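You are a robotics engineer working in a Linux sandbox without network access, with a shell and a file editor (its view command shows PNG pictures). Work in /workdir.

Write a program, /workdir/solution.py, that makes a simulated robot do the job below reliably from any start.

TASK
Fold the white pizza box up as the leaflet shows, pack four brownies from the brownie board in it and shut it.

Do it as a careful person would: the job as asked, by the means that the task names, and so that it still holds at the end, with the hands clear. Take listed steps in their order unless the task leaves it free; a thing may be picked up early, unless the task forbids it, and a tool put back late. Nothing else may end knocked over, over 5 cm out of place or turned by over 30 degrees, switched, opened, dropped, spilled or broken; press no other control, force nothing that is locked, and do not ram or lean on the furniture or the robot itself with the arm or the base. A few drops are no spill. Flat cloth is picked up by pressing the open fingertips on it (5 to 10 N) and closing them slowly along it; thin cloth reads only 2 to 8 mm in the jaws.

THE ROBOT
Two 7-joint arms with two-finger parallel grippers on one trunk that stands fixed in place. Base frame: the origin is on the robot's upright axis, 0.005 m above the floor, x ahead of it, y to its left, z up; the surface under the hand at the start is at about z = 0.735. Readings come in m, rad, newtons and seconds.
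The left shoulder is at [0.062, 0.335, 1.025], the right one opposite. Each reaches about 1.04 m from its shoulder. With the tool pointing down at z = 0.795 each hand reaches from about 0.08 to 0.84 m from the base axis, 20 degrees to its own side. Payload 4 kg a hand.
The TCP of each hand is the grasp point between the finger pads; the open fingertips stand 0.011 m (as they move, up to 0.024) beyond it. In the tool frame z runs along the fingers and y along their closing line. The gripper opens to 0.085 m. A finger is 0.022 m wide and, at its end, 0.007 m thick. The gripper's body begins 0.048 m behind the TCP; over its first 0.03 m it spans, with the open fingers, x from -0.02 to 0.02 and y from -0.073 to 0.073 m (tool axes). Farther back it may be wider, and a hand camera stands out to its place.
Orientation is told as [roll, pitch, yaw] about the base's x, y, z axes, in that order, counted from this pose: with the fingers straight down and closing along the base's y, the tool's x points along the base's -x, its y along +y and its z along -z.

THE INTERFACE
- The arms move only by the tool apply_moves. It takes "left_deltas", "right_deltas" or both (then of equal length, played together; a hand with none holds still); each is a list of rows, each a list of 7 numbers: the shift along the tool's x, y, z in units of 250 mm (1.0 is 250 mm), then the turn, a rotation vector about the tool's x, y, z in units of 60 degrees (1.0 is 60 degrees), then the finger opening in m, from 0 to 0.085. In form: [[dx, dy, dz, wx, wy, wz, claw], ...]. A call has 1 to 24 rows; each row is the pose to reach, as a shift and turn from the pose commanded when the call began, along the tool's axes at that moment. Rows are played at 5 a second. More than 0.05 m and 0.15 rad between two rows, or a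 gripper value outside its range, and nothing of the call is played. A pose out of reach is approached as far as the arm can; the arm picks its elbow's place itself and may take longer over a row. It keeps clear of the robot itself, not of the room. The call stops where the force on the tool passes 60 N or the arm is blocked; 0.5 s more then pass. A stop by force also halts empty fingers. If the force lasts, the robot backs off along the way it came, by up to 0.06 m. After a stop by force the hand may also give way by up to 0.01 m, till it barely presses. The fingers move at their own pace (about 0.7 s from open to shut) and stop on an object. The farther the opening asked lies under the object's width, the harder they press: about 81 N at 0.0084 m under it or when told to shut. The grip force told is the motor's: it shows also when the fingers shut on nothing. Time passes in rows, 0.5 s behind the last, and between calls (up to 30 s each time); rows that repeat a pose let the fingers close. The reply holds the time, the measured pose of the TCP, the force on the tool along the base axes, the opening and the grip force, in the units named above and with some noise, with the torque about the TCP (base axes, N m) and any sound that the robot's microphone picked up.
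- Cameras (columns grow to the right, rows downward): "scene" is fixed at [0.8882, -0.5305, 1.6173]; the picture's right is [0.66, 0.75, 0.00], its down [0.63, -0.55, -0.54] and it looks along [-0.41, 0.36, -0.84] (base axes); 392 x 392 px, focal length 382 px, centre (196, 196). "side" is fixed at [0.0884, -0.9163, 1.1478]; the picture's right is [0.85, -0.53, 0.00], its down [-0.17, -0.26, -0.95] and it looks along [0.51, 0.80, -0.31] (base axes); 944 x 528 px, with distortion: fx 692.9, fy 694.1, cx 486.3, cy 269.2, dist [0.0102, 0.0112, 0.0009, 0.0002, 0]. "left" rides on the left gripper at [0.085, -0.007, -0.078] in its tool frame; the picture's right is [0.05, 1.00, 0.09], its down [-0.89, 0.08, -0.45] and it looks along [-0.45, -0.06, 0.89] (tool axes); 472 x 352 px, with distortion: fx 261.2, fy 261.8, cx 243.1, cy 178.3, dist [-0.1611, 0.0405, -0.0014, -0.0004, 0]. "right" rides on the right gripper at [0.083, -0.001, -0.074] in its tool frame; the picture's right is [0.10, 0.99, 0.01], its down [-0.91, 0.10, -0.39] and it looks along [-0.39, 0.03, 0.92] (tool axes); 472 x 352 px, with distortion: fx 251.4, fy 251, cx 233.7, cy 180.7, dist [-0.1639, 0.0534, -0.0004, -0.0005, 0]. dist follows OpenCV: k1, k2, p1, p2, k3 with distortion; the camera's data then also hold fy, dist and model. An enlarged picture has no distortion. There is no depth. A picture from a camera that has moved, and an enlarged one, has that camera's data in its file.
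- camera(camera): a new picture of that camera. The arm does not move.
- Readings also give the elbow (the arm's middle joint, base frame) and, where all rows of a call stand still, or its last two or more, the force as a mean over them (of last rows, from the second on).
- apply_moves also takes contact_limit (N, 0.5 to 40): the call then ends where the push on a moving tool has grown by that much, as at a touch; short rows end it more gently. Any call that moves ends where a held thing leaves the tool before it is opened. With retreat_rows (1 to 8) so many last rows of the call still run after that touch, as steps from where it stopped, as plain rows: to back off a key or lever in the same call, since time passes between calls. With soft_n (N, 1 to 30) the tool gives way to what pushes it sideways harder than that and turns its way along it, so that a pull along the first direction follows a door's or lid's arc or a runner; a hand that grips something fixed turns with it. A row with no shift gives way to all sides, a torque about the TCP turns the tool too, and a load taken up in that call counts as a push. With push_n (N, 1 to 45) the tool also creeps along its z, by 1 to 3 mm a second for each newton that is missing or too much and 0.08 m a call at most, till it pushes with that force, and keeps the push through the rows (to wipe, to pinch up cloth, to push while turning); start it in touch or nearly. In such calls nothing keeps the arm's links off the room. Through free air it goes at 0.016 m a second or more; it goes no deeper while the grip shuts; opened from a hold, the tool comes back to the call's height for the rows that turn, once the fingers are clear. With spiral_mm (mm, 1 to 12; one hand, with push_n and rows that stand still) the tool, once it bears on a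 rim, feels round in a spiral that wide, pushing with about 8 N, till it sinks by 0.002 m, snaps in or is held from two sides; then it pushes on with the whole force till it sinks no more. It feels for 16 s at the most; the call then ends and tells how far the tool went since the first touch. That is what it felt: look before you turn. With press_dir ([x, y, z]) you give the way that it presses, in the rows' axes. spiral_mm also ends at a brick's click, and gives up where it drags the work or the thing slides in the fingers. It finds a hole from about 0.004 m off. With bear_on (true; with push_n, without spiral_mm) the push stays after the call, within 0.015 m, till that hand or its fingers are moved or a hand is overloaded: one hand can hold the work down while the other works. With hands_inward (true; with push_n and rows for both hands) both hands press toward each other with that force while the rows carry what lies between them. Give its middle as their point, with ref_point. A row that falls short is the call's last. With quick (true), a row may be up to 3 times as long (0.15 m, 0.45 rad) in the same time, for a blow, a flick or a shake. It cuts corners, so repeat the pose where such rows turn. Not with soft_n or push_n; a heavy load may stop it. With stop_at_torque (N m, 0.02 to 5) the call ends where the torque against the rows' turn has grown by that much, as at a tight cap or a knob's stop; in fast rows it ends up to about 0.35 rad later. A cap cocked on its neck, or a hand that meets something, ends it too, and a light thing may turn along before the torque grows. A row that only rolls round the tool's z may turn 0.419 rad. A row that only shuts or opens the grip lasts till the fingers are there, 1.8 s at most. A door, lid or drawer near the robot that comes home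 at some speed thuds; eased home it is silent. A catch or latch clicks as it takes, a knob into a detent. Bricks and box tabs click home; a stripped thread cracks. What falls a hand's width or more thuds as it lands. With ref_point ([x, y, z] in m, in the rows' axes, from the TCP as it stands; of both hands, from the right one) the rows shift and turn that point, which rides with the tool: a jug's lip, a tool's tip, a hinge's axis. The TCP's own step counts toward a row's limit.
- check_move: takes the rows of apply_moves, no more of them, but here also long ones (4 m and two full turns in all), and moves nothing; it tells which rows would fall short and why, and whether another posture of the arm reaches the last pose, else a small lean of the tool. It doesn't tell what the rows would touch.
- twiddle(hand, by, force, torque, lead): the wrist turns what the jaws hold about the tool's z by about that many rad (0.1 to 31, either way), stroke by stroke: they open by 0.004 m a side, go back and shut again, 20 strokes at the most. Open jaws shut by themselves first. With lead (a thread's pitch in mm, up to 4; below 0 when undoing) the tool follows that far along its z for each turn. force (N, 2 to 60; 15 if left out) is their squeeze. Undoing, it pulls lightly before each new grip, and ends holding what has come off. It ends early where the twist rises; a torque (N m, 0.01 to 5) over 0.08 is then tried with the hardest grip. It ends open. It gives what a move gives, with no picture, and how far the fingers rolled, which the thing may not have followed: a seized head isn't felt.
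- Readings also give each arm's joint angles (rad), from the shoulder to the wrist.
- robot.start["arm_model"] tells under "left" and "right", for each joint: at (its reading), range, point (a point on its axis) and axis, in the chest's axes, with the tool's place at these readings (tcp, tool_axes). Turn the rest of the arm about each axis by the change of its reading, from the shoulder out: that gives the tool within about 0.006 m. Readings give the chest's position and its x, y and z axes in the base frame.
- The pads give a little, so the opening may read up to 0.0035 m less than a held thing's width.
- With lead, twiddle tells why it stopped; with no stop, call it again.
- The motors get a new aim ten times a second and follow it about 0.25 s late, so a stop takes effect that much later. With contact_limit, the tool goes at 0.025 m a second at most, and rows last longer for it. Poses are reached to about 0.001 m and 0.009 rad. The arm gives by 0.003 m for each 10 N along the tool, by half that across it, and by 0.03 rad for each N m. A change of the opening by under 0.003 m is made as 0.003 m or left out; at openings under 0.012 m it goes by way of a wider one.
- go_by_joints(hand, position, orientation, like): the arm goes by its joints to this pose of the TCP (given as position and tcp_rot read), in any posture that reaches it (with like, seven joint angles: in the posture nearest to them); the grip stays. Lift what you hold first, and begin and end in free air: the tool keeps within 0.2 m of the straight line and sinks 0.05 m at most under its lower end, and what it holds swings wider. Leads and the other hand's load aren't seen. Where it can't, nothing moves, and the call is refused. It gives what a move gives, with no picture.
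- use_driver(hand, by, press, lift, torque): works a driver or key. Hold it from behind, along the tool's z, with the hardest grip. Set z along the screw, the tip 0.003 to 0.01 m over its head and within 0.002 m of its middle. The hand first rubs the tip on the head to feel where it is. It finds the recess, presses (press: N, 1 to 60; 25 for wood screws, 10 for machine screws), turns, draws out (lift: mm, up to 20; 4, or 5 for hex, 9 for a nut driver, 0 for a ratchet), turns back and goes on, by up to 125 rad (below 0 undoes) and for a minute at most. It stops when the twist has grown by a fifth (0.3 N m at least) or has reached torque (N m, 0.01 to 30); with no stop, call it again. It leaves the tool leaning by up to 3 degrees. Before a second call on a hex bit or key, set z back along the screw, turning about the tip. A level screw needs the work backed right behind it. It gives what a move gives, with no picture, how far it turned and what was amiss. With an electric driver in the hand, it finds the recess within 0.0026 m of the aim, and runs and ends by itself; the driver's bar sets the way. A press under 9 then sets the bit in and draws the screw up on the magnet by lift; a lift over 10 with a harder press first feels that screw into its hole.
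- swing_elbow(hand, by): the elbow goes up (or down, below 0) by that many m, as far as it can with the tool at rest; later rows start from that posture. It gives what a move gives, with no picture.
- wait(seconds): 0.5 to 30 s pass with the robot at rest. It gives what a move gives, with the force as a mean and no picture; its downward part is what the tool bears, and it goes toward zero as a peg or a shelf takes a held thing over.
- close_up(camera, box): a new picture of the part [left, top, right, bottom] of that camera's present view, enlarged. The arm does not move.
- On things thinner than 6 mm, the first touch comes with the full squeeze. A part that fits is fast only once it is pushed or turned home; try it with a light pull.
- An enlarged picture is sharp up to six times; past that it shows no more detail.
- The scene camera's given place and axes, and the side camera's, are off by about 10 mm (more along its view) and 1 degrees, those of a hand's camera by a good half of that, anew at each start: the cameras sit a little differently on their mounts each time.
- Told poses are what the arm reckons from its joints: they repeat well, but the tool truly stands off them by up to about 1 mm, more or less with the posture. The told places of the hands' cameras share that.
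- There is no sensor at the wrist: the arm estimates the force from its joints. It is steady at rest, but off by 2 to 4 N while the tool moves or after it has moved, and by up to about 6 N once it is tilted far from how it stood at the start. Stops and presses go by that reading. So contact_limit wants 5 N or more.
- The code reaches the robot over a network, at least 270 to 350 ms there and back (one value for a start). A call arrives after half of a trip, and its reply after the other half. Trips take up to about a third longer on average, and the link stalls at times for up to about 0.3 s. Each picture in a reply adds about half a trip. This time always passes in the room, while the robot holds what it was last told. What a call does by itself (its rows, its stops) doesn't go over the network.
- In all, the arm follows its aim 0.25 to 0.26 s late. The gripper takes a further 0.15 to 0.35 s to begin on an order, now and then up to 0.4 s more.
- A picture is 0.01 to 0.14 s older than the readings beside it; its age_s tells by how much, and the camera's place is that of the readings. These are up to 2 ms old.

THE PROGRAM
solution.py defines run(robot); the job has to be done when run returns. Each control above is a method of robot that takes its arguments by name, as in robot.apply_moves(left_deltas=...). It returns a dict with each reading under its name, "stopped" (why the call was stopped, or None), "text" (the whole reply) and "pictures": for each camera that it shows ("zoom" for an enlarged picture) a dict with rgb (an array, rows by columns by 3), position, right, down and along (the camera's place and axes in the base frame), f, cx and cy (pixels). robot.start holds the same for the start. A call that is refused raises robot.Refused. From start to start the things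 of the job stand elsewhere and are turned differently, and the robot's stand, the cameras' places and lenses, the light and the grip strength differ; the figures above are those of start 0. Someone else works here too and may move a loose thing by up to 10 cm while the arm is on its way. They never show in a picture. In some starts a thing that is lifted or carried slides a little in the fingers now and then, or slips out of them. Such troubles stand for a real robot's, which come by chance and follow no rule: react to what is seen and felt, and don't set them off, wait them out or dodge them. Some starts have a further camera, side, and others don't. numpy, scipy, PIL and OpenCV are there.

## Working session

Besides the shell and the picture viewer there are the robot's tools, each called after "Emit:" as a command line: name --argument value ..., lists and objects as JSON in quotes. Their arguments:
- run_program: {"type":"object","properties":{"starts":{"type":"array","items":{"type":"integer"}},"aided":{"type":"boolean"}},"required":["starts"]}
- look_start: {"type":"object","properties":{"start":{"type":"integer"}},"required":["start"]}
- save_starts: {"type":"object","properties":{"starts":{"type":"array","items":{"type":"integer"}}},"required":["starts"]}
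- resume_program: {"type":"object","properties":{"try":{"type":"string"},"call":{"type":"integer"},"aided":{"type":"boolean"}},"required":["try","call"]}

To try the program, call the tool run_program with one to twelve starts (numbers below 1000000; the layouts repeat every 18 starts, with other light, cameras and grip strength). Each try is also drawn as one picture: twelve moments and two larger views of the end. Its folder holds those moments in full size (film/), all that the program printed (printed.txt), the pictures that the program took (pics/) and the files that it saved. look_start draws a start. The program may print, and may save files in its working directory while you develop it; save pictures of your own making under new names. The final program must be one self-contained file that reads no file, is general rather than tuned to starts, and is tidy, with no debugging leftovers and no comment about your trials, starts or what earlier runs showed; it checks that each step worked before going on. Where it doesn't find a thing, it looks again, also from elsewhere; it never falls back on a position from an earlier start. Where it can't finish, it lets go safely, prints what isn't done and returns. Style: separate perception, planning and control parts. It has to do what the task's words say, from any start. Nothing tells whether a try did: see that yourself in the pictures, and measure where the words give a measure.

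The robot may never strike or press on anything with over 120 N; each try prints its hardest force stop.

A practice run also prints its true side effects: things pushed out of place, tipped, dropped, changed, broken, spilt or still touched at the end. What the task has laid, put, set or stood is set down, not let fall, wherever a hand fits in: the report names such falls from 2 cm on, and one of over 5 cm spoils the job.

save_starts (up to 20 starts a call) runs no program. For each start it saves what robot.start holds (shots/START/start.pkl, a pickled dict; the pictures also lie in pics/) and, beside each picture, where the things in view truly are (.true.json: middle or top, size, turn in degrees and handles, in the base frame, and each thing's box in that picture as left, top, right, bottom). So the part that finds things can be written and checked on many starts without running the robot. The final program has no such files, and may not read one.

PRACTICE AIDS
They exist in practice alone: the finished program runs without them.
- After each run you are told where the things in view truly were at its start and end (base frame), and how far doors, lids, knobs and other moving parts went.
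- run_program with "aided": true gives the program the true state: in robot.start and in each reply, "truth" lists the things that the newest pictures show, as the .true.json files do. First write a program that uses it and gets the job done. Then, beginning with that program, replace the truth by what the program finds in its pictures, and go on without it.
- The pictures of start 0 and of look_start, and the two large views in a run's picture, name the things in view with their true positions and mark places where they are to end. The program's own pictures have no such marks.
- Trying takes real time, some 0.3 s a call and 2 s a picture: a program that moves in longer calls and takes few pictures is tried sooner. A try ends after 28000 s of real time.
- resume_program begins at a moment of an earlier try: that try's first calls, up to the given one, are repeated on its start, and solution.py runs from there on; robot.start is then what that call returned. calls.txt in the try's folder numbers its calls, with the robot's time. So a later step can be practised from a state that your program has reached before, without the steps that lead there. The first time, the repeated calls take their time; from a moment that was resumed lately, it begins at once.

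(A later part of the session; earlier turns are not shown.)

```bash
cd /workdir && cat dev/src/2b_folds* dev/src/3_control*
```

```text
# The folds. A flap's frame lies on its crease, with x pointing outward along the flat flap.

def outward(side):
    return 90 - 90 * side


def pressing_pose(box, x, y, camera, lean, toward):
    """Shut fingers, their lowest corner on the box's floor."""
    corner = 11 * abs(cosd(camera - toward)) + 7 * abs(sind(camera - toward))
    return box.hand(x, y, CARD + corner * sind(lean), camera, 0, lean, toward)


def side_strokes(box, side, camera):
    """A pad lifts the side wall by its edge, then folds it far over, so that it springs back upright."""
    flap = box.sub(side * SIDE_X, 0, yaw=outward(side))
    bite, radius = SIDE - 10.5, 0.7 * SIDE

    def pad(x, z):
        return flap.hand(x, 0, z + 0.7, camera - outward(side), 60, 6, 0, pad=0)

    over = [pad(SIDE, 2), pad(0.75 * SIDE, 0.41 * SIDE), pad(0.5 * SIDE, 0.58 * SIDE)]
    over += [pad(radius * cosd(a) + 1.5 * sind(a), 1.5 + radius * sind(a) - 1.5 * cosd(a))
             for a in np.linspace(90, 155, 5)]
    return [Stroke([pad(SIDE + 8, 70), pad(SIDE + 8, 8)]),
            Stroke([pad(SIDE + 8, -3), pad(bite, -3), pad(bite, -3)], 5),
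            Stroke([pad(bite * cosd(a), (bite + 2) * sind(a)) for a in np.linspace(6, 55, 9)], 6),
            Stroke([pad(SIDE + 6, 23), pad(SIDE + 6, 3)], 12),
            Stroke(over, 9, dwell=6),
            Stroke(over[-2:2:-1] + [pad(0.5 * SIDE, radius + 5), pad(0.5 * SIDE, 80)], 15)]


def ear_strokes(box, side, end):
    """Shut fingers fold an ear flat against its side wall, from where it springs back square."""
    slope = 77

    def behind(angle, up=16):
        thick = 1.5 + 11 * abs(sind(angle)) + 7 * abs(cosd(angle))
        along, inward = 36 * cosd(angle) + thick * sind(angle), 36 * sind(angle) - thick * cosd(angle)
        return box.hand(side * (SIDE_X + up * cosd(slope) - inward * sind(slope)), end * (EAR_Y + along),
                        1.5 + up * sind(slope) + inward * cosd(slope) / 2, 90, 0, 12, outward(side))

    return [Stroke([behind(-20, 70), behind(-20)]),
            Stroke([behind(a) for a in np.linspace(0, 90, 7)], 10),
            Stroke([behind(a) for a in np.linspace(90, 170, 7)] + [behind(170)] * 3, 10),
            Stroke([behind(a) for a in np.linspace(170, 90, 4)] + [behind(90, 80)], 15)]


def upright_strokes(box, side):
    """Pushes a side wall back upright after its ears were folded."""
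    flap = box.sub(side * SIDE_X, 0, yaw=outward(side))

    def tips(x, z):
        return flap.hand(x, 0, z, 90 - outward(side))

    return [Stroke([tips(30, 85), tips(30, 30)]), Stroke([tips(7, 30), tips(7, 30), tips(25, 30)], 8),
            Stroke([tips(30, 90)])]


def front_frame(box):
    return box.sub(0, -END_Y, yaw=-90)


def on_inner_wall(wall, bend, along):
    """A point on the inner wall's back, with the front wall at one angle and the inner wall bent by another."""
    angle = wall + bend
    return (WALL * cosd(wall) + along * cosd(angle) + 1.5 * sind(angle),
            1.5 + WALL * sind(wall) + along * sind(angle) - 1.5 * cosd(angle))


def front_lift_strokes(box):
    """A pad lifts the front's free edge and breaks its creases."""
    flap, length = front_frame(box), WALL + INNER_WALL

    def pad(x, z, lean=7):
        return flap.hand(x, 0, z + 0.7, -90, 50, lean, 0, pad=0)

    def on_edge(wall, bend, bite, lean=7):
        x, z = on_inner_wall(wall, bend, INNER_WALL)
        return pad(x - bite, z - 3, lean)

    def on_back(wall, bend):
        x, z = on_inner_wall(wall, bend, 44)
        return pad(x - 2 * sind(wall + bend), z + 2 * cosd(wall + bend), 0)

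    return [Stroke([pad(length + 8, 90), pad(length + 8, 8)]),
            Stroke([pad(length + 8, -3), pad(length - 10, -3), pad(length - 10, -3)], 5),
            Stroke([pad(length - 11, 15), pad(length - 10, 5), pad(length + 3, 4), pad(length + 3, -1),
                    pad(length - 10, -1)], 4),
            Stroke([on_edge(3, 4, 10), on_edge(6, 11, 10), on_edge(9, 22, 9), on_edge(12, 36, 7, 3)], 8),
            Stroke([on_edge(15, 52, 5, 0), on_edge(20, 70, 3, 0)], 8),
            *(Stroke([on_back(*angles)], 8) for angles in ((30, 80), (48, 74), (65, 71), (82, 69))),
            Stroke([pad(5, 76, 0), pad(40, 72, 0), pad(70, 72, 0), pad(70, 100, 0)], 15)]


def front_roll_strokes(box, rolled_before=False):
    """Rolls the inner wall over the ears, a pad staying near its edge, and squeezes it against the front wall."""
    flap = front_frame(box)

    def tips(x, z):
        return flap.hand(x, 0, z, -90)

    def inner_pad(x, z, opening, lean=0):
        return flap.hand(x, 0, z, -90, opening, lean, 0, pad=180)

    way = [on_inner_wall(*angles, 40) for angles in ((36, 38), (52, 48), (68, 58), (81, 70), (83, 86), (85, 100))]
    if rolled_before:
        way = [(40, 52), (-15, 52), way[-1]]
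    strokes = [Stroke([tips(85, 100)] * 4 + [tips(85, 62)]), *(Stroke([tips(x + 5, z)], 7) for x, z in way),
               Stroke([inner_pad(-43, 45.5, 0, -14)], 7),
               Stroke([inner_pad(-43, 45.5, opening, -14) for opening in [*range(4, 53, 4), 52, 52]], 7),
               Stroke([inner_pad(-43.5, 42, 52)], 7)]
    for angle, radius in ((15, 37), (30, 37.5), (45, 38), (55, 39), (63, 40)):
        x = -7 - radius * cosd(angle) - 1.5 * sind(angle)
        strokes.append(Stroke([inner_pad(x, 42 - radius * sind(angle), 5 - x)] * 2, 5))
    # Leaning outward lifts the tabs over the floor.
    return strokes + [Stroke([inner_pad(2 - opening, 8, opening, lean)] * 3, 5)
                      for opening, lean in ((26, 0), (22, 1), (18, 3), (14, 5), (10, 7), (6, 0))]


def front_rock_strokes(box, height):
    """Pulls a little and rocks the squeezing fingers, which walks tabs on that stick on the floor."""
    return [Stroke([front_frame(box).hand(-3, 0, height + 4, -90, 4, lean, 0)] * 2, 5) for lean in (0, 6, 12, 0)]


def front_slot_strokes(box):
    """The inner pad draws the tabs down into their slots as it lets go."""
    def inner_pad(x, z, opening):
        return front_frame(box).hand(x, 0, z, -90, opening, pad=180)

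    return [Stroke([inner_pad(-2, 8, 15)] * 3 + [inner_pad(-2, 0, 15)] * 3 + [inner_pad(-11, 1, 15)], 2),
            Stroke([inner_pad(-16, 6, 26)] * 3 + [inner_pad(-16, 76, 26)])]


def front_click_strokes(box):
    """Shut fingers press ever harder on the top of the front."""
    def tips(z):
        return front_frame(box).hand(-7, 0, z, -90)

    return [Stroke([tips(70)] * 4 + [tips(52)]), *(Stroke([tips(z)], 4) for z in range(44, 20, -4))]


def lid_lift_strokes(box):
    """A pad lifts the lid by the edge of its flap till it stands, and the fingers take hold of it."""
    flap, length = box.sub(0, END_Y, yaw=90), WALL + LID + FLAP
    bite = LID + FLAP - 7

    def pad(x, z, lean=7):
        return flap.hand(x, 0, z + 0.8, -90, 44, lean, 0, pad=0)

    def on_lid(wall, slope, along=bite, lean=7):
        return pad(WALL * cosd(wall) + along * cosd(slope), WALL * sind(wall) + along * sind(slope) - 1, lean)

    standing = lid_frame(box, 8, 90)
    return [Stroke([pad(length + 8, 90), pad(length + 8, 8)]),
            Stroke([pad(length + 8, -3), pad(length - 7, -3), pad(length - 7, -3)], 5),
            Stroke([on_lid(2, 5), on_lid(4, 12)], 10),
            Stroke([on_lid(5, 22), on_lid(4, 35)], 12),
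            Stroke([on_lid(2, 50), on_lid(2, 62)], 15),
            Stroke([on_lid(5, 75, 160, 3), on_lid(8, 89, 155, 0)], 20),
            Stroke([on_lid(8, 89, 125, 0)] + [standing.hand(0, 1.5 - gap / 2, 125, 0, gap) for gap in (30, 20, 10)]
                   + [standing.hand(0, 0, 125, 0, 1)] * 4)]


def back_wall_strokes(box):
    """Pulls the held lid forward till the back wall stands, and lets both spring back."""
    def holding(wall, slope, opening=1, up=125):
        return lid_frame(box, wall, slope).hand(0, 0, up, 0, opening)

    return [Stroke([holding(25, 90), holding(45, 90), holding(60, 93)], 10),
            Stroke([holding(75, 97), holding(92, 100)], 10),
            Stroke([holding(70, 88), holding(50, 80)] + [holding(50, 80, 40)] * 4, 20),
            Stroke([holding(45, 70, 40), holding(45, 70, 40, 200)], 20)]


LID_AT_REST = (38.5, 72)


def wing_pinch(box, side, angle, opening, up=105):
    wing = lid_frame(box, *LID_AT_REST).sub(side * WING_X, 0, yaw=-side * angle)
    return wing.hand(side * 28, 0, up, 0, opening, 15, outward(side))


def wing_grasp_strokes(box, side):
    return [Stroke([box.hand(side * 112, 160, 215, 0, 50)] + [wing_pinch(box, side, 0, 50, up) for up in (138, 105)]),
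            Stroke([wing_pinch(box, side, 0, 1)] * 2)]


def wing_turn_strokes(box, side):
    """Turns the held wing in as far as the fingers fit, and lets it go."""
    def turning(start, end, count):
        return [wing_pinch(box, side, angle, 1) for angle in np.linspace(start, end, count)]

    return [Stroke(turning(0, 60, 9)), Stroke(turning(60, 125, 9)),
            Stroke(turning(125, 60, 5) + [wing_pinch(box, side, 60, 25)] * 2 + [wing_pinch(box, side, 60, 25, 200)])]


def across_wing(box, side, out, front, up=116, back=1.5, opening=None, lean=25, away=0):
    """One pad behind the lid near a wing's crease, the other by `out` and `front` from it, on the wing."""
    span = np.array([out / cosd(lean), front])
    width = np.linalg.norm(span)
    axes = turn("y", side * lean) @ turn("z", side * np.degrees(np.arctan2(*span)))
    pivot = lid_frame(box, LID_AT_REST[0] + 8, 90).sub(side * (WING_X - 20 + away), back, up, axes=axes)
    return pivot.hand(side * 11, -width / 2, 0, 0, width if opening is None else opening)


def wing_flatten_strokes(box, side):
    """Squeezes a wing flat against the lid, from where it springs back square."""
    def across(*place, **more):
        return across_wing(box, side, *place, **more)

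    def folding(start, end, count):
        return [across(20 + 26 * cosd(a) + 1.5 * sind(a), 1.5 + 26 * sind(a) - 1.5 * cosd(a))
                for a in np.linspace(start, end, count)]

    return [Stroke([across(50, 35, up, 58, lean=0, away=55) for up in (170, 116)]
                   + [across(50, 35, 116, 58), across(50, 35), across(46, 24), across(46, 24)]),
            Stroke(folding(55, 100, 7)), Stroke(folding(100, 140, 6)),
            Stroke([across(0, 14), across(0, 8), across(0, 7, opening=5)])]


def wing_release_strokes(box, side):
    return [Stroke([across_wing(box, side, 0, 7, opening=50), across_wing(box, side, 15, 60, back=45),
                    across_wing(box, side, 15, 60, 190, 60, lean=0, away=10)])]


def flap_pinch(box, share, angle, opening, up=12):
    """On the lid's flap, with the lid laid back by a share of the way that keeps the hand upright."""
    wall, slope = np.array(LID_AT_REST) * (1 - share) + np.array([28, 50]) * share
    return lid_frame(box, wall, slope).sub(-40, 0, LID, axes=turn("x", angle)).hand(0, 0, up, 0, opening)


def flap_grasp_strokes(box):
    return [Stroke([flap_pinch(box, 0, 0, 50, 60), flap_pinch(box, 0, 0, 50)]), Stroke([flap_pinch(box, 0, 0, 1)] * 2)]


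def flap_turn_strokes(box):
    """Creases the flap only so far that its spring later holds the lid shut."""
    return [Stroke([flap_pinch(box, t, 100 * t, 1) for t in np.linspace(0, 1, 11)]),
            Stroke([flap_pinch(box, t, 50 + 50 * t, 1) for t in np.linspace(1, 0, 6)]),
            Stroke([flap_pinch(box, 0, 50, 30)] * 2 + [flap_pinch(box, 0, 50, 30, 60)])]


BERTHS = [(-35, 37), (35, 37), (-35, -23), (35, -23)]
GRIP_HEIGHT = 4.0


def brownie_pose(place, height, opening):
    """The fingers astride a brownie's place, closing along its x."""
    return place.hand(0, 2, GRIP_HEIGHT + height, 90, opening, 8, -90)


def laying_strokes(box, berth, opening):
    place = box.sub(*berth, CARD)
    return [Stroke([brownie_pose(place, height, opening) for height in (60, 12)], 20),
            Stroke([brownie_pose(place, 0.5, opening)], 5)]


def shutting_turns(box):
    """Strokes of both hands in turn: the left lays the lid over, the right tucks its flap in."""
    def front(y, z, lean=45):
        return box.hand(0, y - 7 * cosd(lean), z - 7 * sind(lean), 0, 0, lean, -90)

    def back(y, z):
        return box.hand(0, y + 7, z, 0)

    def on_flap(slope, bend):
        angle = slope + bend
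        return front(END_Y + LID * cosd(slope) + 20 * cosd(angle) + 1.5 * sind(angle),
                     1.5 + WALL + LID * sind(slope) + 20 * sind(angle) - 1.5 * cosd(angle), 30)

    return [("left", Stroke([back(250, 220), back(230, 58)])),
            ("right", Stroke([front(-100, 90), front(-100, 32), front(-79, 32)])),
            *(("left", Stroke([back(*spot)], 10)) for spot in ((130, 58), (100, 58), (80, 60), (62, 60), (48, 57))),
            ("right", Stroke([front(-125, 40), front(-125, 135, 30), on_flap(143, 50)])),
            ("right", Stroke([on_flap(150, 50), on_flap(159, 50)], 10)),
            ("left", Stroke([back(55, 75), back(100, 60), back(100, 30), back(79, 30)], 20)),
            ("right", Stroke([on_flap(159, bend) for bend in (70, 85, 100, 112)], 5)),
            ("right", Stroke([on_flap(164, 112), on_flap(169, 108)], 5)),
            ("right", Stroke([front(-90, 55, 30), front(-90, 110, 20)], 15)),
            ("right", Stroke([front(-48, 100, 15), front(-48, 60, 15)], 15)),
            ("right", Stroke([front(-48, 46, 15)], 5))]

# -------------------------------------------------------------------------- control

ELBOW_UP = [0, 0.5, 0, 1.6, 0, 1, 0]


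class Arms:
    """Moves the hands through poses in the base frame, and takes pictures."""

    def __init__(self, robot):
        self.robot, self.reply = robot, robot.start
        self.commanded = {hand: self.pose(hand) for hand in HANDS}
        self.wanted = dict(self.commanded)
        self.mounts = {name: np.zeros(6) for name in ("scene",) + HANDS}
        self.heard = ""

    def pose(self, hand):
        axes = Rotation.from_euler("xyz", self.reply[hand + "_tcp_rot"]).as_matrix() @ TOOL_DOWN
        opening = float(np.clip(self.reply[hand + "_width"] * 1000, 0, 85))
        return Pose(np.array(self.reply[hand + "_position"]) * 1000, axes, opening)

    def force(self, hand):
        return np.array(self.reply[hand + "_ft_force"])

    def grip(self, hand):
        return self.reply[hand + "_grip_force"]

    def look(self, camera):
        picture = self.robot.camera(camera=camera)["pictures"][camera]
        return View(camera, picture, self.mounts[camera], {hand: self.pose(hand) for hand in HANDS})

    def wait(self, seconds):
        self.reply = self.robot.wait(seconds=seconds)

    def rows(self, hand, poses):
        start = self.commanded[hand]
        return [[*((pose.tcp - start.tcp) @ start.axes / 250),
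                 *(Rotation.from_matrix(start.axes.T @ pose.axes).as_rotvec() / np.radians(60)),
                 float(pose.opening) / 1000] for pose in poses]

    def move(self, step=40, touch=None, **ways):
        """Leads the hands through their poses, `step` at most in a row.

        With `touch`, ends at a push of that many newtons and tells whether there was one.
        """
        paths = {hand: divided(self.commanded[hand], way, step) for hand, way in ways.items()}
        options = {"contact_limit": touch} if touch else {}
        for _ in range(max(map(len, paths.values())) + 8):
            for hand in HANDS:
                if hand not in paths and self.wanted[hand] is not self.commanded[hand]:
                    paths[hand] = [self.wanted[hand]]
            paths = {hand: divided(self.commanded[hand], path, 45) for hand, path in paths.items()}
            count = max(map(len, paths.values()))
            paths = {hand: path + path[-1:] * (count - len(path)) for hand, path in paths.items()}
            played = self.send({hand: path[:24] for hand, path in paths.items()}, options)
            if self.reply["stopped"] and "left the tool" not in self.reply["text"]:
                self.wanted.update({hand: self.commanded[hand] for hand in (ways if touch else HANDS)})
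                if touch:
                    return True
                raise Failure("an arm was stopped: %s" % self.reply["stopped"])
            if played == count:
                return False
            paths = {hand: path[played:] for hand, path in paths.items()}
        raise Failure("an arm keeps stopping")

    def send(self, paths, options):
        """Plays one call, keeps track of the commanded poses and tells how many rows are behind."""
        self.reply = self.robot.apply_moves(
            **{hand + "_deltas": self.rows(hand, path) for hand, path in paths.items()}, **options)
        self.heard += self.reply.get("heard") or ""
        stop = re.search(r"stopped in row (\d+)", self.reply["text"])
        shortfalls = re.findall(r"(left|right) hand out of reach.*?row (\d+)", self.reply["text"])
        played = min([len(path) for path in paths.values()] + [int(row) for _, row in shortfalls])
        for hand, path in paths.items():
            self.commanded[hand] = self.wanted[hand] = path[played - 1]
        if stop or self.reply["stopped"]:
            self.commanded = {hand: self.pose(hand).opened(self.wanted[hand].opening) for hand in HANDS}
            return (int(stop.group(1)) if stop else played) - 1
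        for hand, _ in shortfalls:
            aim = self.wanted[hand]
            self.commanded[hand] = self.wanted[hand] = self.pose(hand).opened(aim.opening)
            if len(divided(self.commanded[hand], [aim], 15, 0.2)) > 1:
                raise Failure("the %s hand can't reach its place" % hand)
        return played

    def play(self, hand, strokes):
        for stroke in strokes:
            self.move(stroke.step, **{hand: stroke.poses})
            if stroke.dwell:
                self.wait(stroke.dwell)

    def travel(self, **goals):
        """Through free air, the wrists turning the way round that their joints allow."""
        self.move(**{hand: free_way(hand, self.commanded[hand], goal) for hand, goal in goals.items()})

    def rise(self, hand, level):
        """Eases any push, then goes straight up till the fingertips are at this level."""
        pose = self.commanded[hand]._replace(tcp=self.pose(hand).tcp)
        if pose.tips[2] < level - 3:
            self.move(25, **{hand: [pose, pose, pose.shifted(UP * (level - pose.tips[2]))]})

    def press(self, hand, pose, force):
        """Pushes straight down on what lies under the fingertips in this pose."""
        self.move(**{hand: [pose.shifted(6 * UP)]})
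        unloaded = self.force(hand)
        missing = 0.6 * force * UP
        for _ in range(4):
            pose = pose.shifted(-arm_give(hand, pose) @ missing)
            self.move(5, **{hand: [pose]})
            missing = force * UP - (self.force(hand) - unloaded)
            if np.linalg.norm(missing) < 3.5:
                break
        if missing[2] > 0.6 * force:
            raise Failure("the %s hand finds nothing to press on" % hand)

    def unwind(self, hand, goal):
        """Goes to a pose in free air with the elbow up and the wrist in the middle of its range."""
        try:
            self.reply = self.robot.go_by_joints(
                hand=hand, position=list(goal.tcp / 1000), like=ELBOW_UP,
                orientation=list(Rotation.from_matrix(goal.axes @ TOOL_DOWN).as_euler("xyz")))
        except self.robot.Refused:
            self.travel(**{hand: goal})
            return
        reached = self.pose(hand) if self.reply["stopped"] else goal
        self.commanded[hand] = self.wanted[hand] = reached.opened(self.wanted[hand].opening)
```

```bash
cd /workdir && cat dev/src/0_geometry.py dev/src/1_perception.py
```

```text
"""Fold the pizza box as the leaflet shows, pack four brownies in it and shut it.

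Lengths are in mm and angles in degrees. The box's frame lies on the table under the
middle of its floor, with y toward the lid, x toward the right side wall and z up.
"""
import contextlib
import itertools
import re
from collections import namedtuple
from functools import partial

import cv2
import numpy as np
from scipy import ndimage
from scipy.optimize import least_squares
from scipy.spatial.distance import cdist
from scipy.spatial.transform import Rotation

# ------------------------------------------------------------------------- geometry

HANDS = ("left", "right")
OTHER = {"left": "right", "right": "left"}
BOTH = (-1, 1)
TOOL_DOWN = np.diag([-1.0, 1.0, -1.0])
UP = np.array([0.0, 0.0, 1.0])


def cosd(angle):
    return np.cos(np.radians(angle))


def sind(angle):
    return np.sin(np.radians(angle))


def wrap(angle, period=360):
    return (angle + period / 2) % period - period / 2


def heading(vector):
    return np.degrees(np.arctan2(vector[..., 1], vector[..., 0]))


def turn(axis, angle):
    """Matrix of a turn about the axis "x", "y" or "z"."""
    i, j = {"x": (1, 2), "y": (2, 0), "z": (0, 1)}[axis]
    matrix = np.eye(3)
    matrix[i, i] = matrix[j, j] = cosd(angle)
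    matrix[j, i] = sind(angle)
    matrix[i, j] = -matrix[j, i]
    return matrix


def tip_reach(opening):
    """How far the fingertips stand beyond the TCP at this opening."""
    return np.sqrt(57.15 ** 2 - (opening / 2 - 4.9) ** 2) - 32.5


class Pose(namedtuple("Pose", "tcp axes opening")):
    """Place, axes and finger opening of a hand."""

    @property
    def tips(self):
        return self.tcp + self.axes[:, 2] * tip_reach(self.opening)

    def shifted(self, by):
        return self._replace(tcp=self.tcp + by)

    def opened(self, opening):
        return self._replace(opening=opening)

    def spheres(self, body=True):
        """Middles and radii of spheres that cover the fingers, and the rest of the hand."""
        half, tip = self.opening / 2, tip_reach(self.opening)
        finger = [(half + 5, tip - 8, 14), (half + 8, tip - 28, 16), (half + 20, tip - 52, 24), (48, -66, 27)]
        local = [(0, side * y, z, r) for y, z, r in finger for side in (-1, 1)]
        if body:
            local += [(0, 0, -z, 52) for z in range(95, 330, 45)] + [(85, 0, -78, 32), (55, 0, -140, 48)]
        local = np.array(local, float)
        return self.tcp + local[:, :3] @ self.axes.T, local[:, 3]


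class Frame:
    """An origin and axes in the base frame."""

    def __init__(self, origin=(0, 0, 0), yaw=0.0, axes=None):
        self.origin = np.array(origin, float)
        self.axes = turn("z", yaw) if axes is None else axes

    @property
    def yaw(self):
        return heading(self.axes[:, 0])

    def at(self, points):
        return self.origin + np.asarray(points, float) @ self.axes.T

    def local(self, points):
        return (np.asarray(points, float) - self.origin) @ self.axes

    def sub(self, x, y, z=0.0, yaw=0.0, axes=None):
        return Frame(self.at((x, y, z)), axes=self.axes @ (turn("z", yaw) if axes is None else axes))

    def hand(self, x, y, z, camera, opening=0.0, lean=0.0, toward=0.0, pad=None):
        """Pose with the fingertips at x, y, z and the hand's camera on the heading `camera`.

        The wrist leans by `lean` to the heading `toward`. With `pad`, the point is the
        pad's edge of the finger on that heading instead of the middle between the fingers.
        """
        axes = self.axes @ turn("z", toward) @ turn("y", lean) @ turn("z", camera - toward + 180) @ TOOL_DOWN
        offset = np.array([0.0, 0.0, tip_reach(opening)])
        if pad is not None:
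            offset[1] = np.sign(axes[:, 1] @ self.axes @ (cosd(pad), sind(pad), 0)) * opening / 2
        return Pose(self.at((x, y, z)) - axes @ offset, axes, opening)


def apart(one, other, radius=150):
    """How far two places of one thing differ, with their turn counted at this radius."""
    shift = np.linalg.norm((one.origin - other.origin)[:2])
    return shift + radius * np.radians(abs(wrap(one.yaw - other.yaw)))


class Failure(Exception):
    """A step could not be done."""


# The blank: creases and panels.
CARD = 3.0
SIDE_X, END_Y, EAR_Y, WING_X = 86.5, 76.5, 73.2, 81.7
SIDE, WALL, INNER_WALL, LID, FLAP = 43.5, 43.0, 47.5, 141.8, 35.7
RIM = 45.0

# Cut edges of the blank's right half, from the front to the back.
FRONT_CUT = [(0, -167), (29, -167), (31, -170), (63, -170), (65, -167), (80.5, -167), (84, -130)]
SIDE_CUT = [(90, -129), (117.5, -129), (127.5, -109), (127.5, -75), (130, -74),
            (130, 74), (127.5, 75), (127.5, 104), (117.5, 123.8), (95, 123.8)]
LID_CUT = [(95, 131), (100, 136), (116.7, 164), (116.7, 242), (82.5, 255.5), (82.5, 262.5),
           (77, 262.5), (65, 297), (0, 297)]


def lid_frame(box, wall, slope):
    """On the lid's crease, with z up the lid and y out of its back; both angles count from lying flat."""
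    return box.sub(0, END_Y + WALL * cosd(wall), 1.5 + WALL * sind(wall), axes=turn("x", slope - 90))


def mirrored_outline(corners):
    half = np.array([(x, y, 0) for x, y in corners], float)
    half = np.vstack([np.linspace(a, b, int(np.linalg.norm(b - a) // 20) + 2)[1:] for a, b in zip(half, half[1:])])
    return np.vstack([half, half[::-1] * (-1, 1, 1)])


BLANK_OUTLINE = mirrored_outline(FRONT_CUT + SIDE_CUT + LID_CUT)
TRAY_OUTLINE = mirrored_outline([(0, -79), (90, -79), (90, 120)] + LID_CUT)


# The other things, with the range of their sides.
BROWNIE_HEIGHT, BROWNIE_SIZES = 26.0, (41, 54)
BOARD_HEIGHT, BOARD_SIZES = 12.0, (176, 226)
STAND_HEIGHT = 280.0
PAD_GIVE = 0.5

# ----------------------------------------------------------------------- perception

Edges = namedtuple("Edges", "points normals")


def edges(*parts, pitch=5.0):
    """Points along lines given as (corners, height, sides), with normals that point off the card."""
    points, normals = [], []
    for corners, height, sides in parts:
        for a, b in zip(np.array(corners[:-1], float), np.array(corners[1:], float)):
            length = np.linalg.norm(b - a)
            way = (b - a) / length
            for along, side in itertools.product(np.arange(3, length - 2.5, pitch), sides):
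                x, y = a + along * way
                points.append((side * x, y, height))
                normals.append((side * way[1], -way[0], 0))
    return Edges(np.array(points), np.array(normals))


FLAT_PARTS = {"front": (FRONT_CUT, CARD, BOTH), "lid": (LID_CUT, CARD, BOTH),
              -1: (SIDE_CUT, CARD, [-1]), 1: (SIDE_CUT, CARD, [1])}
FLAT_BLANK = edges(*FLAT_PARTS.values())
TRAY_PARTS = {"front rim": ([(0, -78.6), (80, -78.6)], RIM, BOTH), "side rims": ([(86, -68), (86, 68)], RIM, BOTH),
              "foot": ([(0, -77.5), (87.5, -77.5), (87.5, 68)], 0, BOTH)}
FRONT_RIM = edges(TRAY_PARTS["front rim"])
BACK_RIM = edges(([(80, 79), (0, 79)], RIM, BOTH))


def sample(image, pixels):
    """Values of a one-channel image between its pixels."""
    return ndimage.map_coordinates(image, [pixels[..., 1], pixels[..., 0]], order=1, mode="nearest")


class View:
    """A picture with its camera. `mount` corrects the camera's told place: a shift and a turn."""

    def __init__(self, name, picture, mount, hands):
        self.name, self.mount = name, mount
        self.rgb = np.asarray(picture["rgb"], np.float32)
        self.origin = np.array(picture["position"]) * 1000
        self.axes = np.column_stack([picture[key] for key in ("right", "down", "along")])
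        self.focal = np.array([picture["f"], picture.get("fy", picture["f"])])
        self.centre = np.array([picture["cx"], picture["cy"]]) - 0.5
        self.dist = np.array(picture.get("dist", np.zeros(5)), float)
        smooth = cv2.GaussianBlur(self.rgb, (0, 0), 0.7)
        self.blue = smooth[..., 2]
        self.grey = smooth.mean(axis=2)
        self.warmth = np.log((smooth[..., 0] + 6) / (self.blue + 6))
        self.clear = self.unhidden(hands)

    @property
    def eye(self):
        return self.origin + self.axes @ self.mount[:3]

    def camera_axes(self, mount):
        return self.axes @ Rotation.from_rotvec(np.radians(mount[3:])).as_matrix()

    def project(self, points, mount=None):
        """Pixels of points in the base frame; far off the picture for those it can't show."""
        mount = self.mount if mount is None else mount
        seen = (points - self.origin - self.axes @ mount[:3]) @ self.camera_axes(mount)
        depth = np.maximum(seen[..., 2], 1.0)
        x, y = seen[..., 0] / depth, seen[..., 1] / depth
        k1, k2, p1, p2, k3 = self.dist
        r2 = np.minimum(x * x + y * y, 2.4)
        radial = 1 + r2 * (k1 + r2 * (k2 + r2 * k3))
        skew = 2 * np.clip(p1 * y + p2 * x, -0.01, 0.01)
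        bent = np.stack([x * (radial + skew) + p2 * r2, y * (radial + skew) + p1 * r2], axis=-1)
        return bent * self.focal + self.centre

    def rays(self, pixels):
        """Unit vectors in the base frame through these pixels."""
        bent = (np.asarray(pixels, float).reshape(-1, 1, 2) - self.centre) / self.focal
        flat = cv2.undistortPoints(bent, np.eye(3), self.dist).reshape(-1, 2)
        rays = np.column_stack([flat, np.ones(len(flat))]) @ self.camera_axes(self.mount).T
        return rays / np.linalg.norm(rays, axis=1, keepdims=True)

    def on_level(self, pixels, height):
        rays = self.rays(pixels)
        return self.eye + rays * ((height - self.eye[2]) / np.minimum(rays[:, 2:], -0.05))

    def unhidden(self, hands, step=4):
        """Mask of the pixels that no hand covers."""
        rows, columns = self.grey.shape
        grid = np.stack(np.meshgrid(np.arange(step / 2, columns, step), np.arange(step / 2, rows, step)), axis=-1)
        rays = self.rays(grid)
        clear = np.ones(len(rays), bool)
        for hand, pose in hands.items():
            middles, radii = pose.spheres(body=hand != self.name)
            offsets = middles - self.eye
            along = rays @ offsets.T
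            clear &= ~((along > 0) & ((offsets ** 2).sum(axis=1) - along ** 2 < radii ** 2)).any(axis=1)
        coarse = clear.reshape(grid.shape[:2]).astype(np.float32)
        return cv2.resize(coarse, (columns, rows), interpolation=cv2.INTER_NEAREST)

    def shows(self, pixels):
        rows, columns = self.grey.shape
        within = (pixels >= 1).all(axis=-1) & (pixels < (columns - 2, rows - 2)).all(axis=-1)
        return within & (sample(self.clear, pixels) > 0.5)


class Chart:
    """A level grid of cells, on which pictures are laid out as seen from straight above."""

    def __init__(self, low, high, height, cell):
        self.low, self.height, self.cell = np.array(low[:2], float), height, cell
        x, y = np.meshgrid(np.arange(low[0], high[0], cell), np.arange(low[1], high[1], cell))
        self.points = np.stack([x, y, np.full(x.shape, float(height))], axis=-1)

    def cells(self, points):
        return (points[..., :2] - self.low) / self.cell

    def read(self, view, image):
        """The image's values on the chart, and where the view shows it."""
        pixels = view.project(self.points)
        return sample(image, pixels), view.shows(pixels)

    def paleness(self, view):
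        """From -1 on wood to 1 on things as colourless as the card; 0 where nothing is seen."""
        warmth, shown = self.read(view, view.warmth)
        if shown.sum() < 100:
            return np.zeros(shown.shape, np.float32)
        pale, wood = np.percentile(warmth[shown], (8, 85))
        step = np.clip((wood - pale) / 2, 0.08, 0.25)
        return (np.clip((pale + step - warmth) / (0.5 * step), -1, 1) * shown).astype(np.float32)


def search_shape(views, shape, low, high, table, yaws, cell=4.0, gap=7.0):
    """Rough place of card with these edges, its origin within low..high, and how well it matches."""
    reach = int(np.ceil((np.linalg.norm(shape.points[:, :2], axis=1).max() + gap) / cell)) + 1
    levels = []
    for level in np.unique(shape.points[:, 2]):
        chart = Chart(np.array(low) - reach * cell, np.array(high) + reach * cell, table + level, cell)
        pale = np.clip(sum(chart.paleness(view) for view in views), -1, 1)
        levels.append((shape.points[:, 2] == level, cv2.GaussianBlur(pale, (0, 0), 0.8)))
    best = (-np.inf, None)
    for yaw in yaws:
        score = 0
        for chosen, pale in levels:
            stencil = np.zeros((2 * reach + 1, 2 * reach + 1), np.float32)
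            for side in (1, -1):
                spots = (shape.points[chosen] - side * gap * shape.normals[chosen]) @ turn("z", yaw).T
                column, row = (np.round(spots[:, :2] / cell).astype(int) + reach).T
                np.add.at(stencil, (row, column), side / (2 * len(shape.points)))
            score = score + cv2.matchTemplate(pale, stencil, cv2.TM_CCORR)
        row, column = np.unravel_index(score.argmax(), score.shape)
        if score[row, column] > best[0]:
            best = (score[row, column], Frame((low[0] + column * cell, low[1] + row * cell, table), yaw))
    return best[1], best[0]


Sighting = namedtuple("Sighting", "view points pixels normals scale lengthwise found")


def sight_edges(view, shape, place, leeway):
    """Where the picture shows the card ending, within `leeway` of each expected edge point."""
    pixels = view.project(place.at(shape.points))
    tangents = view.project(place.at(shape.points + np.cross(UP, shape.normals))) - pixels
    normals = tangents[:, ::-1] * (1, -1) / (np.linalg.norm(tangents, axis=1, keepdims=True) + 1e-9)
    scale = ((view.project(place.at(shape.points + shape.normals)) - pixels) * normals).sum(axis=1)
    normals, scale = normals * np.sign(scale)[:, None], np.abs(scale)
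    span = np.clip(leeway * scale, 2, 30)
    ends = (span + 3)[:, None] * normals
    heights, outside = shape.points[:, 2], ((place.local(view.eye) - shape.points) * shape.normals).sum(axis=1)
    against_table = (heights == CARD) | ((heights > CARD) == (outside < 10))
    usable = against_table & view.shows(pixels - ends) & view.shows(pixels + ends) & (scale > 0.15)
    points, pixels, normals, scale, span = (v[usable] for v in (shape.points, pixels, normals, scale, span))

    steps = np.arange(-36, 36.1, 0.5)
    lines = pixels[:, None] + steps[None, :, None] * normals[:, None]
    beside = normals[:, None, ::-1] * (1, -1)
    blue, warmth = (np.mean([sample(image, lines + k * beside) for k in (-1.5, 0, 1.5)], axis=0)
                    for image in (view.blue, view.warmth))
    drop = np.roll(blue, 1, axis=1) - np.roll(blue, -1, axis=1)
    warming = np.roll(warmth, -7, axis=1) - np.roll(warmth, 5, axis=1)
    merit = drop * np.clip(warming / 0.15, 0, 1) * (np.abs(steps) <= span[:, None])
    merit *= (drop >= np.roll(drop, 1, axis=1)) & (drop > np.roll(drop, -1, axis=1))
    line, best = np.arange(len(points)), merit.argmax(axis=1)
    before, peak, after = (drop[line, best + k] for k in (-1, 0, 1))
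    offset = steps[best] + 0.25 * (after - before) / np.maximum(2 * peak - before - after, 1e-6)
    found = merit[line, best] > 0.04 * blue[line, best]
    return Sighting(view, points[found], (pixels + offset[:, None] * normals)[found], normals[found],
                    scale[found], np.abs(shape.normals[usable, 0]) > 0.7, found)


def misfit(sighting, place, mount=None):
    """Distances in pixels between the sighted edges and those of card at this place."""
    expected = sighting.view.project(place.at(sighting.points), mount)
    return ((sighting.pixels - expected) * sighting.normals).sum(axis=1)


MOUNT_DOUBT = np.array([6, 6, 9, 0.7, 0.7, 0.7])


def fit_shape(views, shape, place, leeways=(8, 4, 2.5), table_doubt=0.01, calibrate=False):
    """Exact place of card with these edges, and the share of them, lengthwise and across, that agree.

    The table's height may give by about `table_doubt`. With `calibrate`, the cameras'
    mounts are fitted too and are corrected in place.
    """
    mounts = {view.name: view.mount for view in views} if calibrate else {}
    table = place.origin[2]

    def unpack(values):
        return Frame(values[:3], values[3]), dict(zip(mounts, values[4:].reshape(-1, 6)))

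    def errors(values):
        frame, tried = unpack(values)
        off = np.concatenate([misfit(s, frame, tried.get(s.view.name)) for s in sightings])
        off = np.sign(off) * slack * np.sqrt(np.log1p((off / slack) ** 2))
        return np.concatenate([off, [(values[2] - table) / table_doubt], (values[:4] - start[:4]) / 30]
                              + [mount / MOUNT_DOUBT for mount in tried.values()])

    for leeway in leeways:
        sightings = [sight_edges(view, shape, place, leeway) for view in views]
        slack = leeway / 4
        start = np.concatenate([place.origin, [place.yaw], *mounts.values()])
        place, fitted = unpack(least_squares(errors, start, x_scale="jac", max_nfev=25).x)
        for name, mount in fitted.items():
            mounts[name][:] = mount
    sought = np.concatenate([s.lengthwise for s in sightings])
    agreeing = np.concatenate([s.lengthwise[s.found][np.abs(misfit(s, place)) < np.maximum(1.2, 2 * s.scale)]
                               for s in sightings])
    return place, min((agreeing == way).sum() / max((sought == way).sum(), 15) for way in (False, True))


def share_seen(views, shape, place, leeway):
    """The share of the edges in sight that lie where they are expected."""
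    found = np.concatenate([sight_edges(view, shape, place, leeway).found for view in views])
    return found.sum() / max(len(found), 10)


def edge_contrast(view, frame, ends):
    """How clearly the view shows a cut edge between these ends, on card that faces the frame's x."""
    contrasts = []
    for face in (-CARD / 2, CARD / 2):
        pixels = view.project(np.linspace(*frame.sub(face, 0).at(ends), 15))
        across = (pixels[-1] - pixels[0])[::-1] * (1, -1)
        across *= 1.2 / np.linalg.norm(across)
        step = np.log((sample(view.blue, pixels + across) + 10) / (sample(view.blue, pixels - across) + 10))
        contrasts.append(abs(np.median(step * view.shows(pixels))))
    return max(contrasts)


def side_angle(views, box, side):
    """The angle at which a side wall's cut edge shows best."""
    def clarity(angle):
        ends = [(side * (SIDE_X + SIDE * cosd(angle)), y, 1.5 + SIDE * sind(angle)) for y in (-65, 65)]
        return sum(np.sqrt(edge_contrast(view, box, ends)) for view in views)

    return max(range(0, 130, 2), key=clarity)


def ear_contrast(views, box, side, end):
    """How clearly an ear's cut edge shows anywhere about square to its standing side wall."""
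    walls = [box.sub(side * SIDE_X, end * EAR_Y, 1.5, axes=turn("y", side * lean)) for lean in range(-1, 15, 3)]
    return max(edge_contrast(view, wall.sub(0, 0, yaw=side * end * angle), [(0, end * 14, 41), (0, end * 33, 41)])
               for view, wall, angle in itertools.product(views, walls, range(78, 112, 3)))
```

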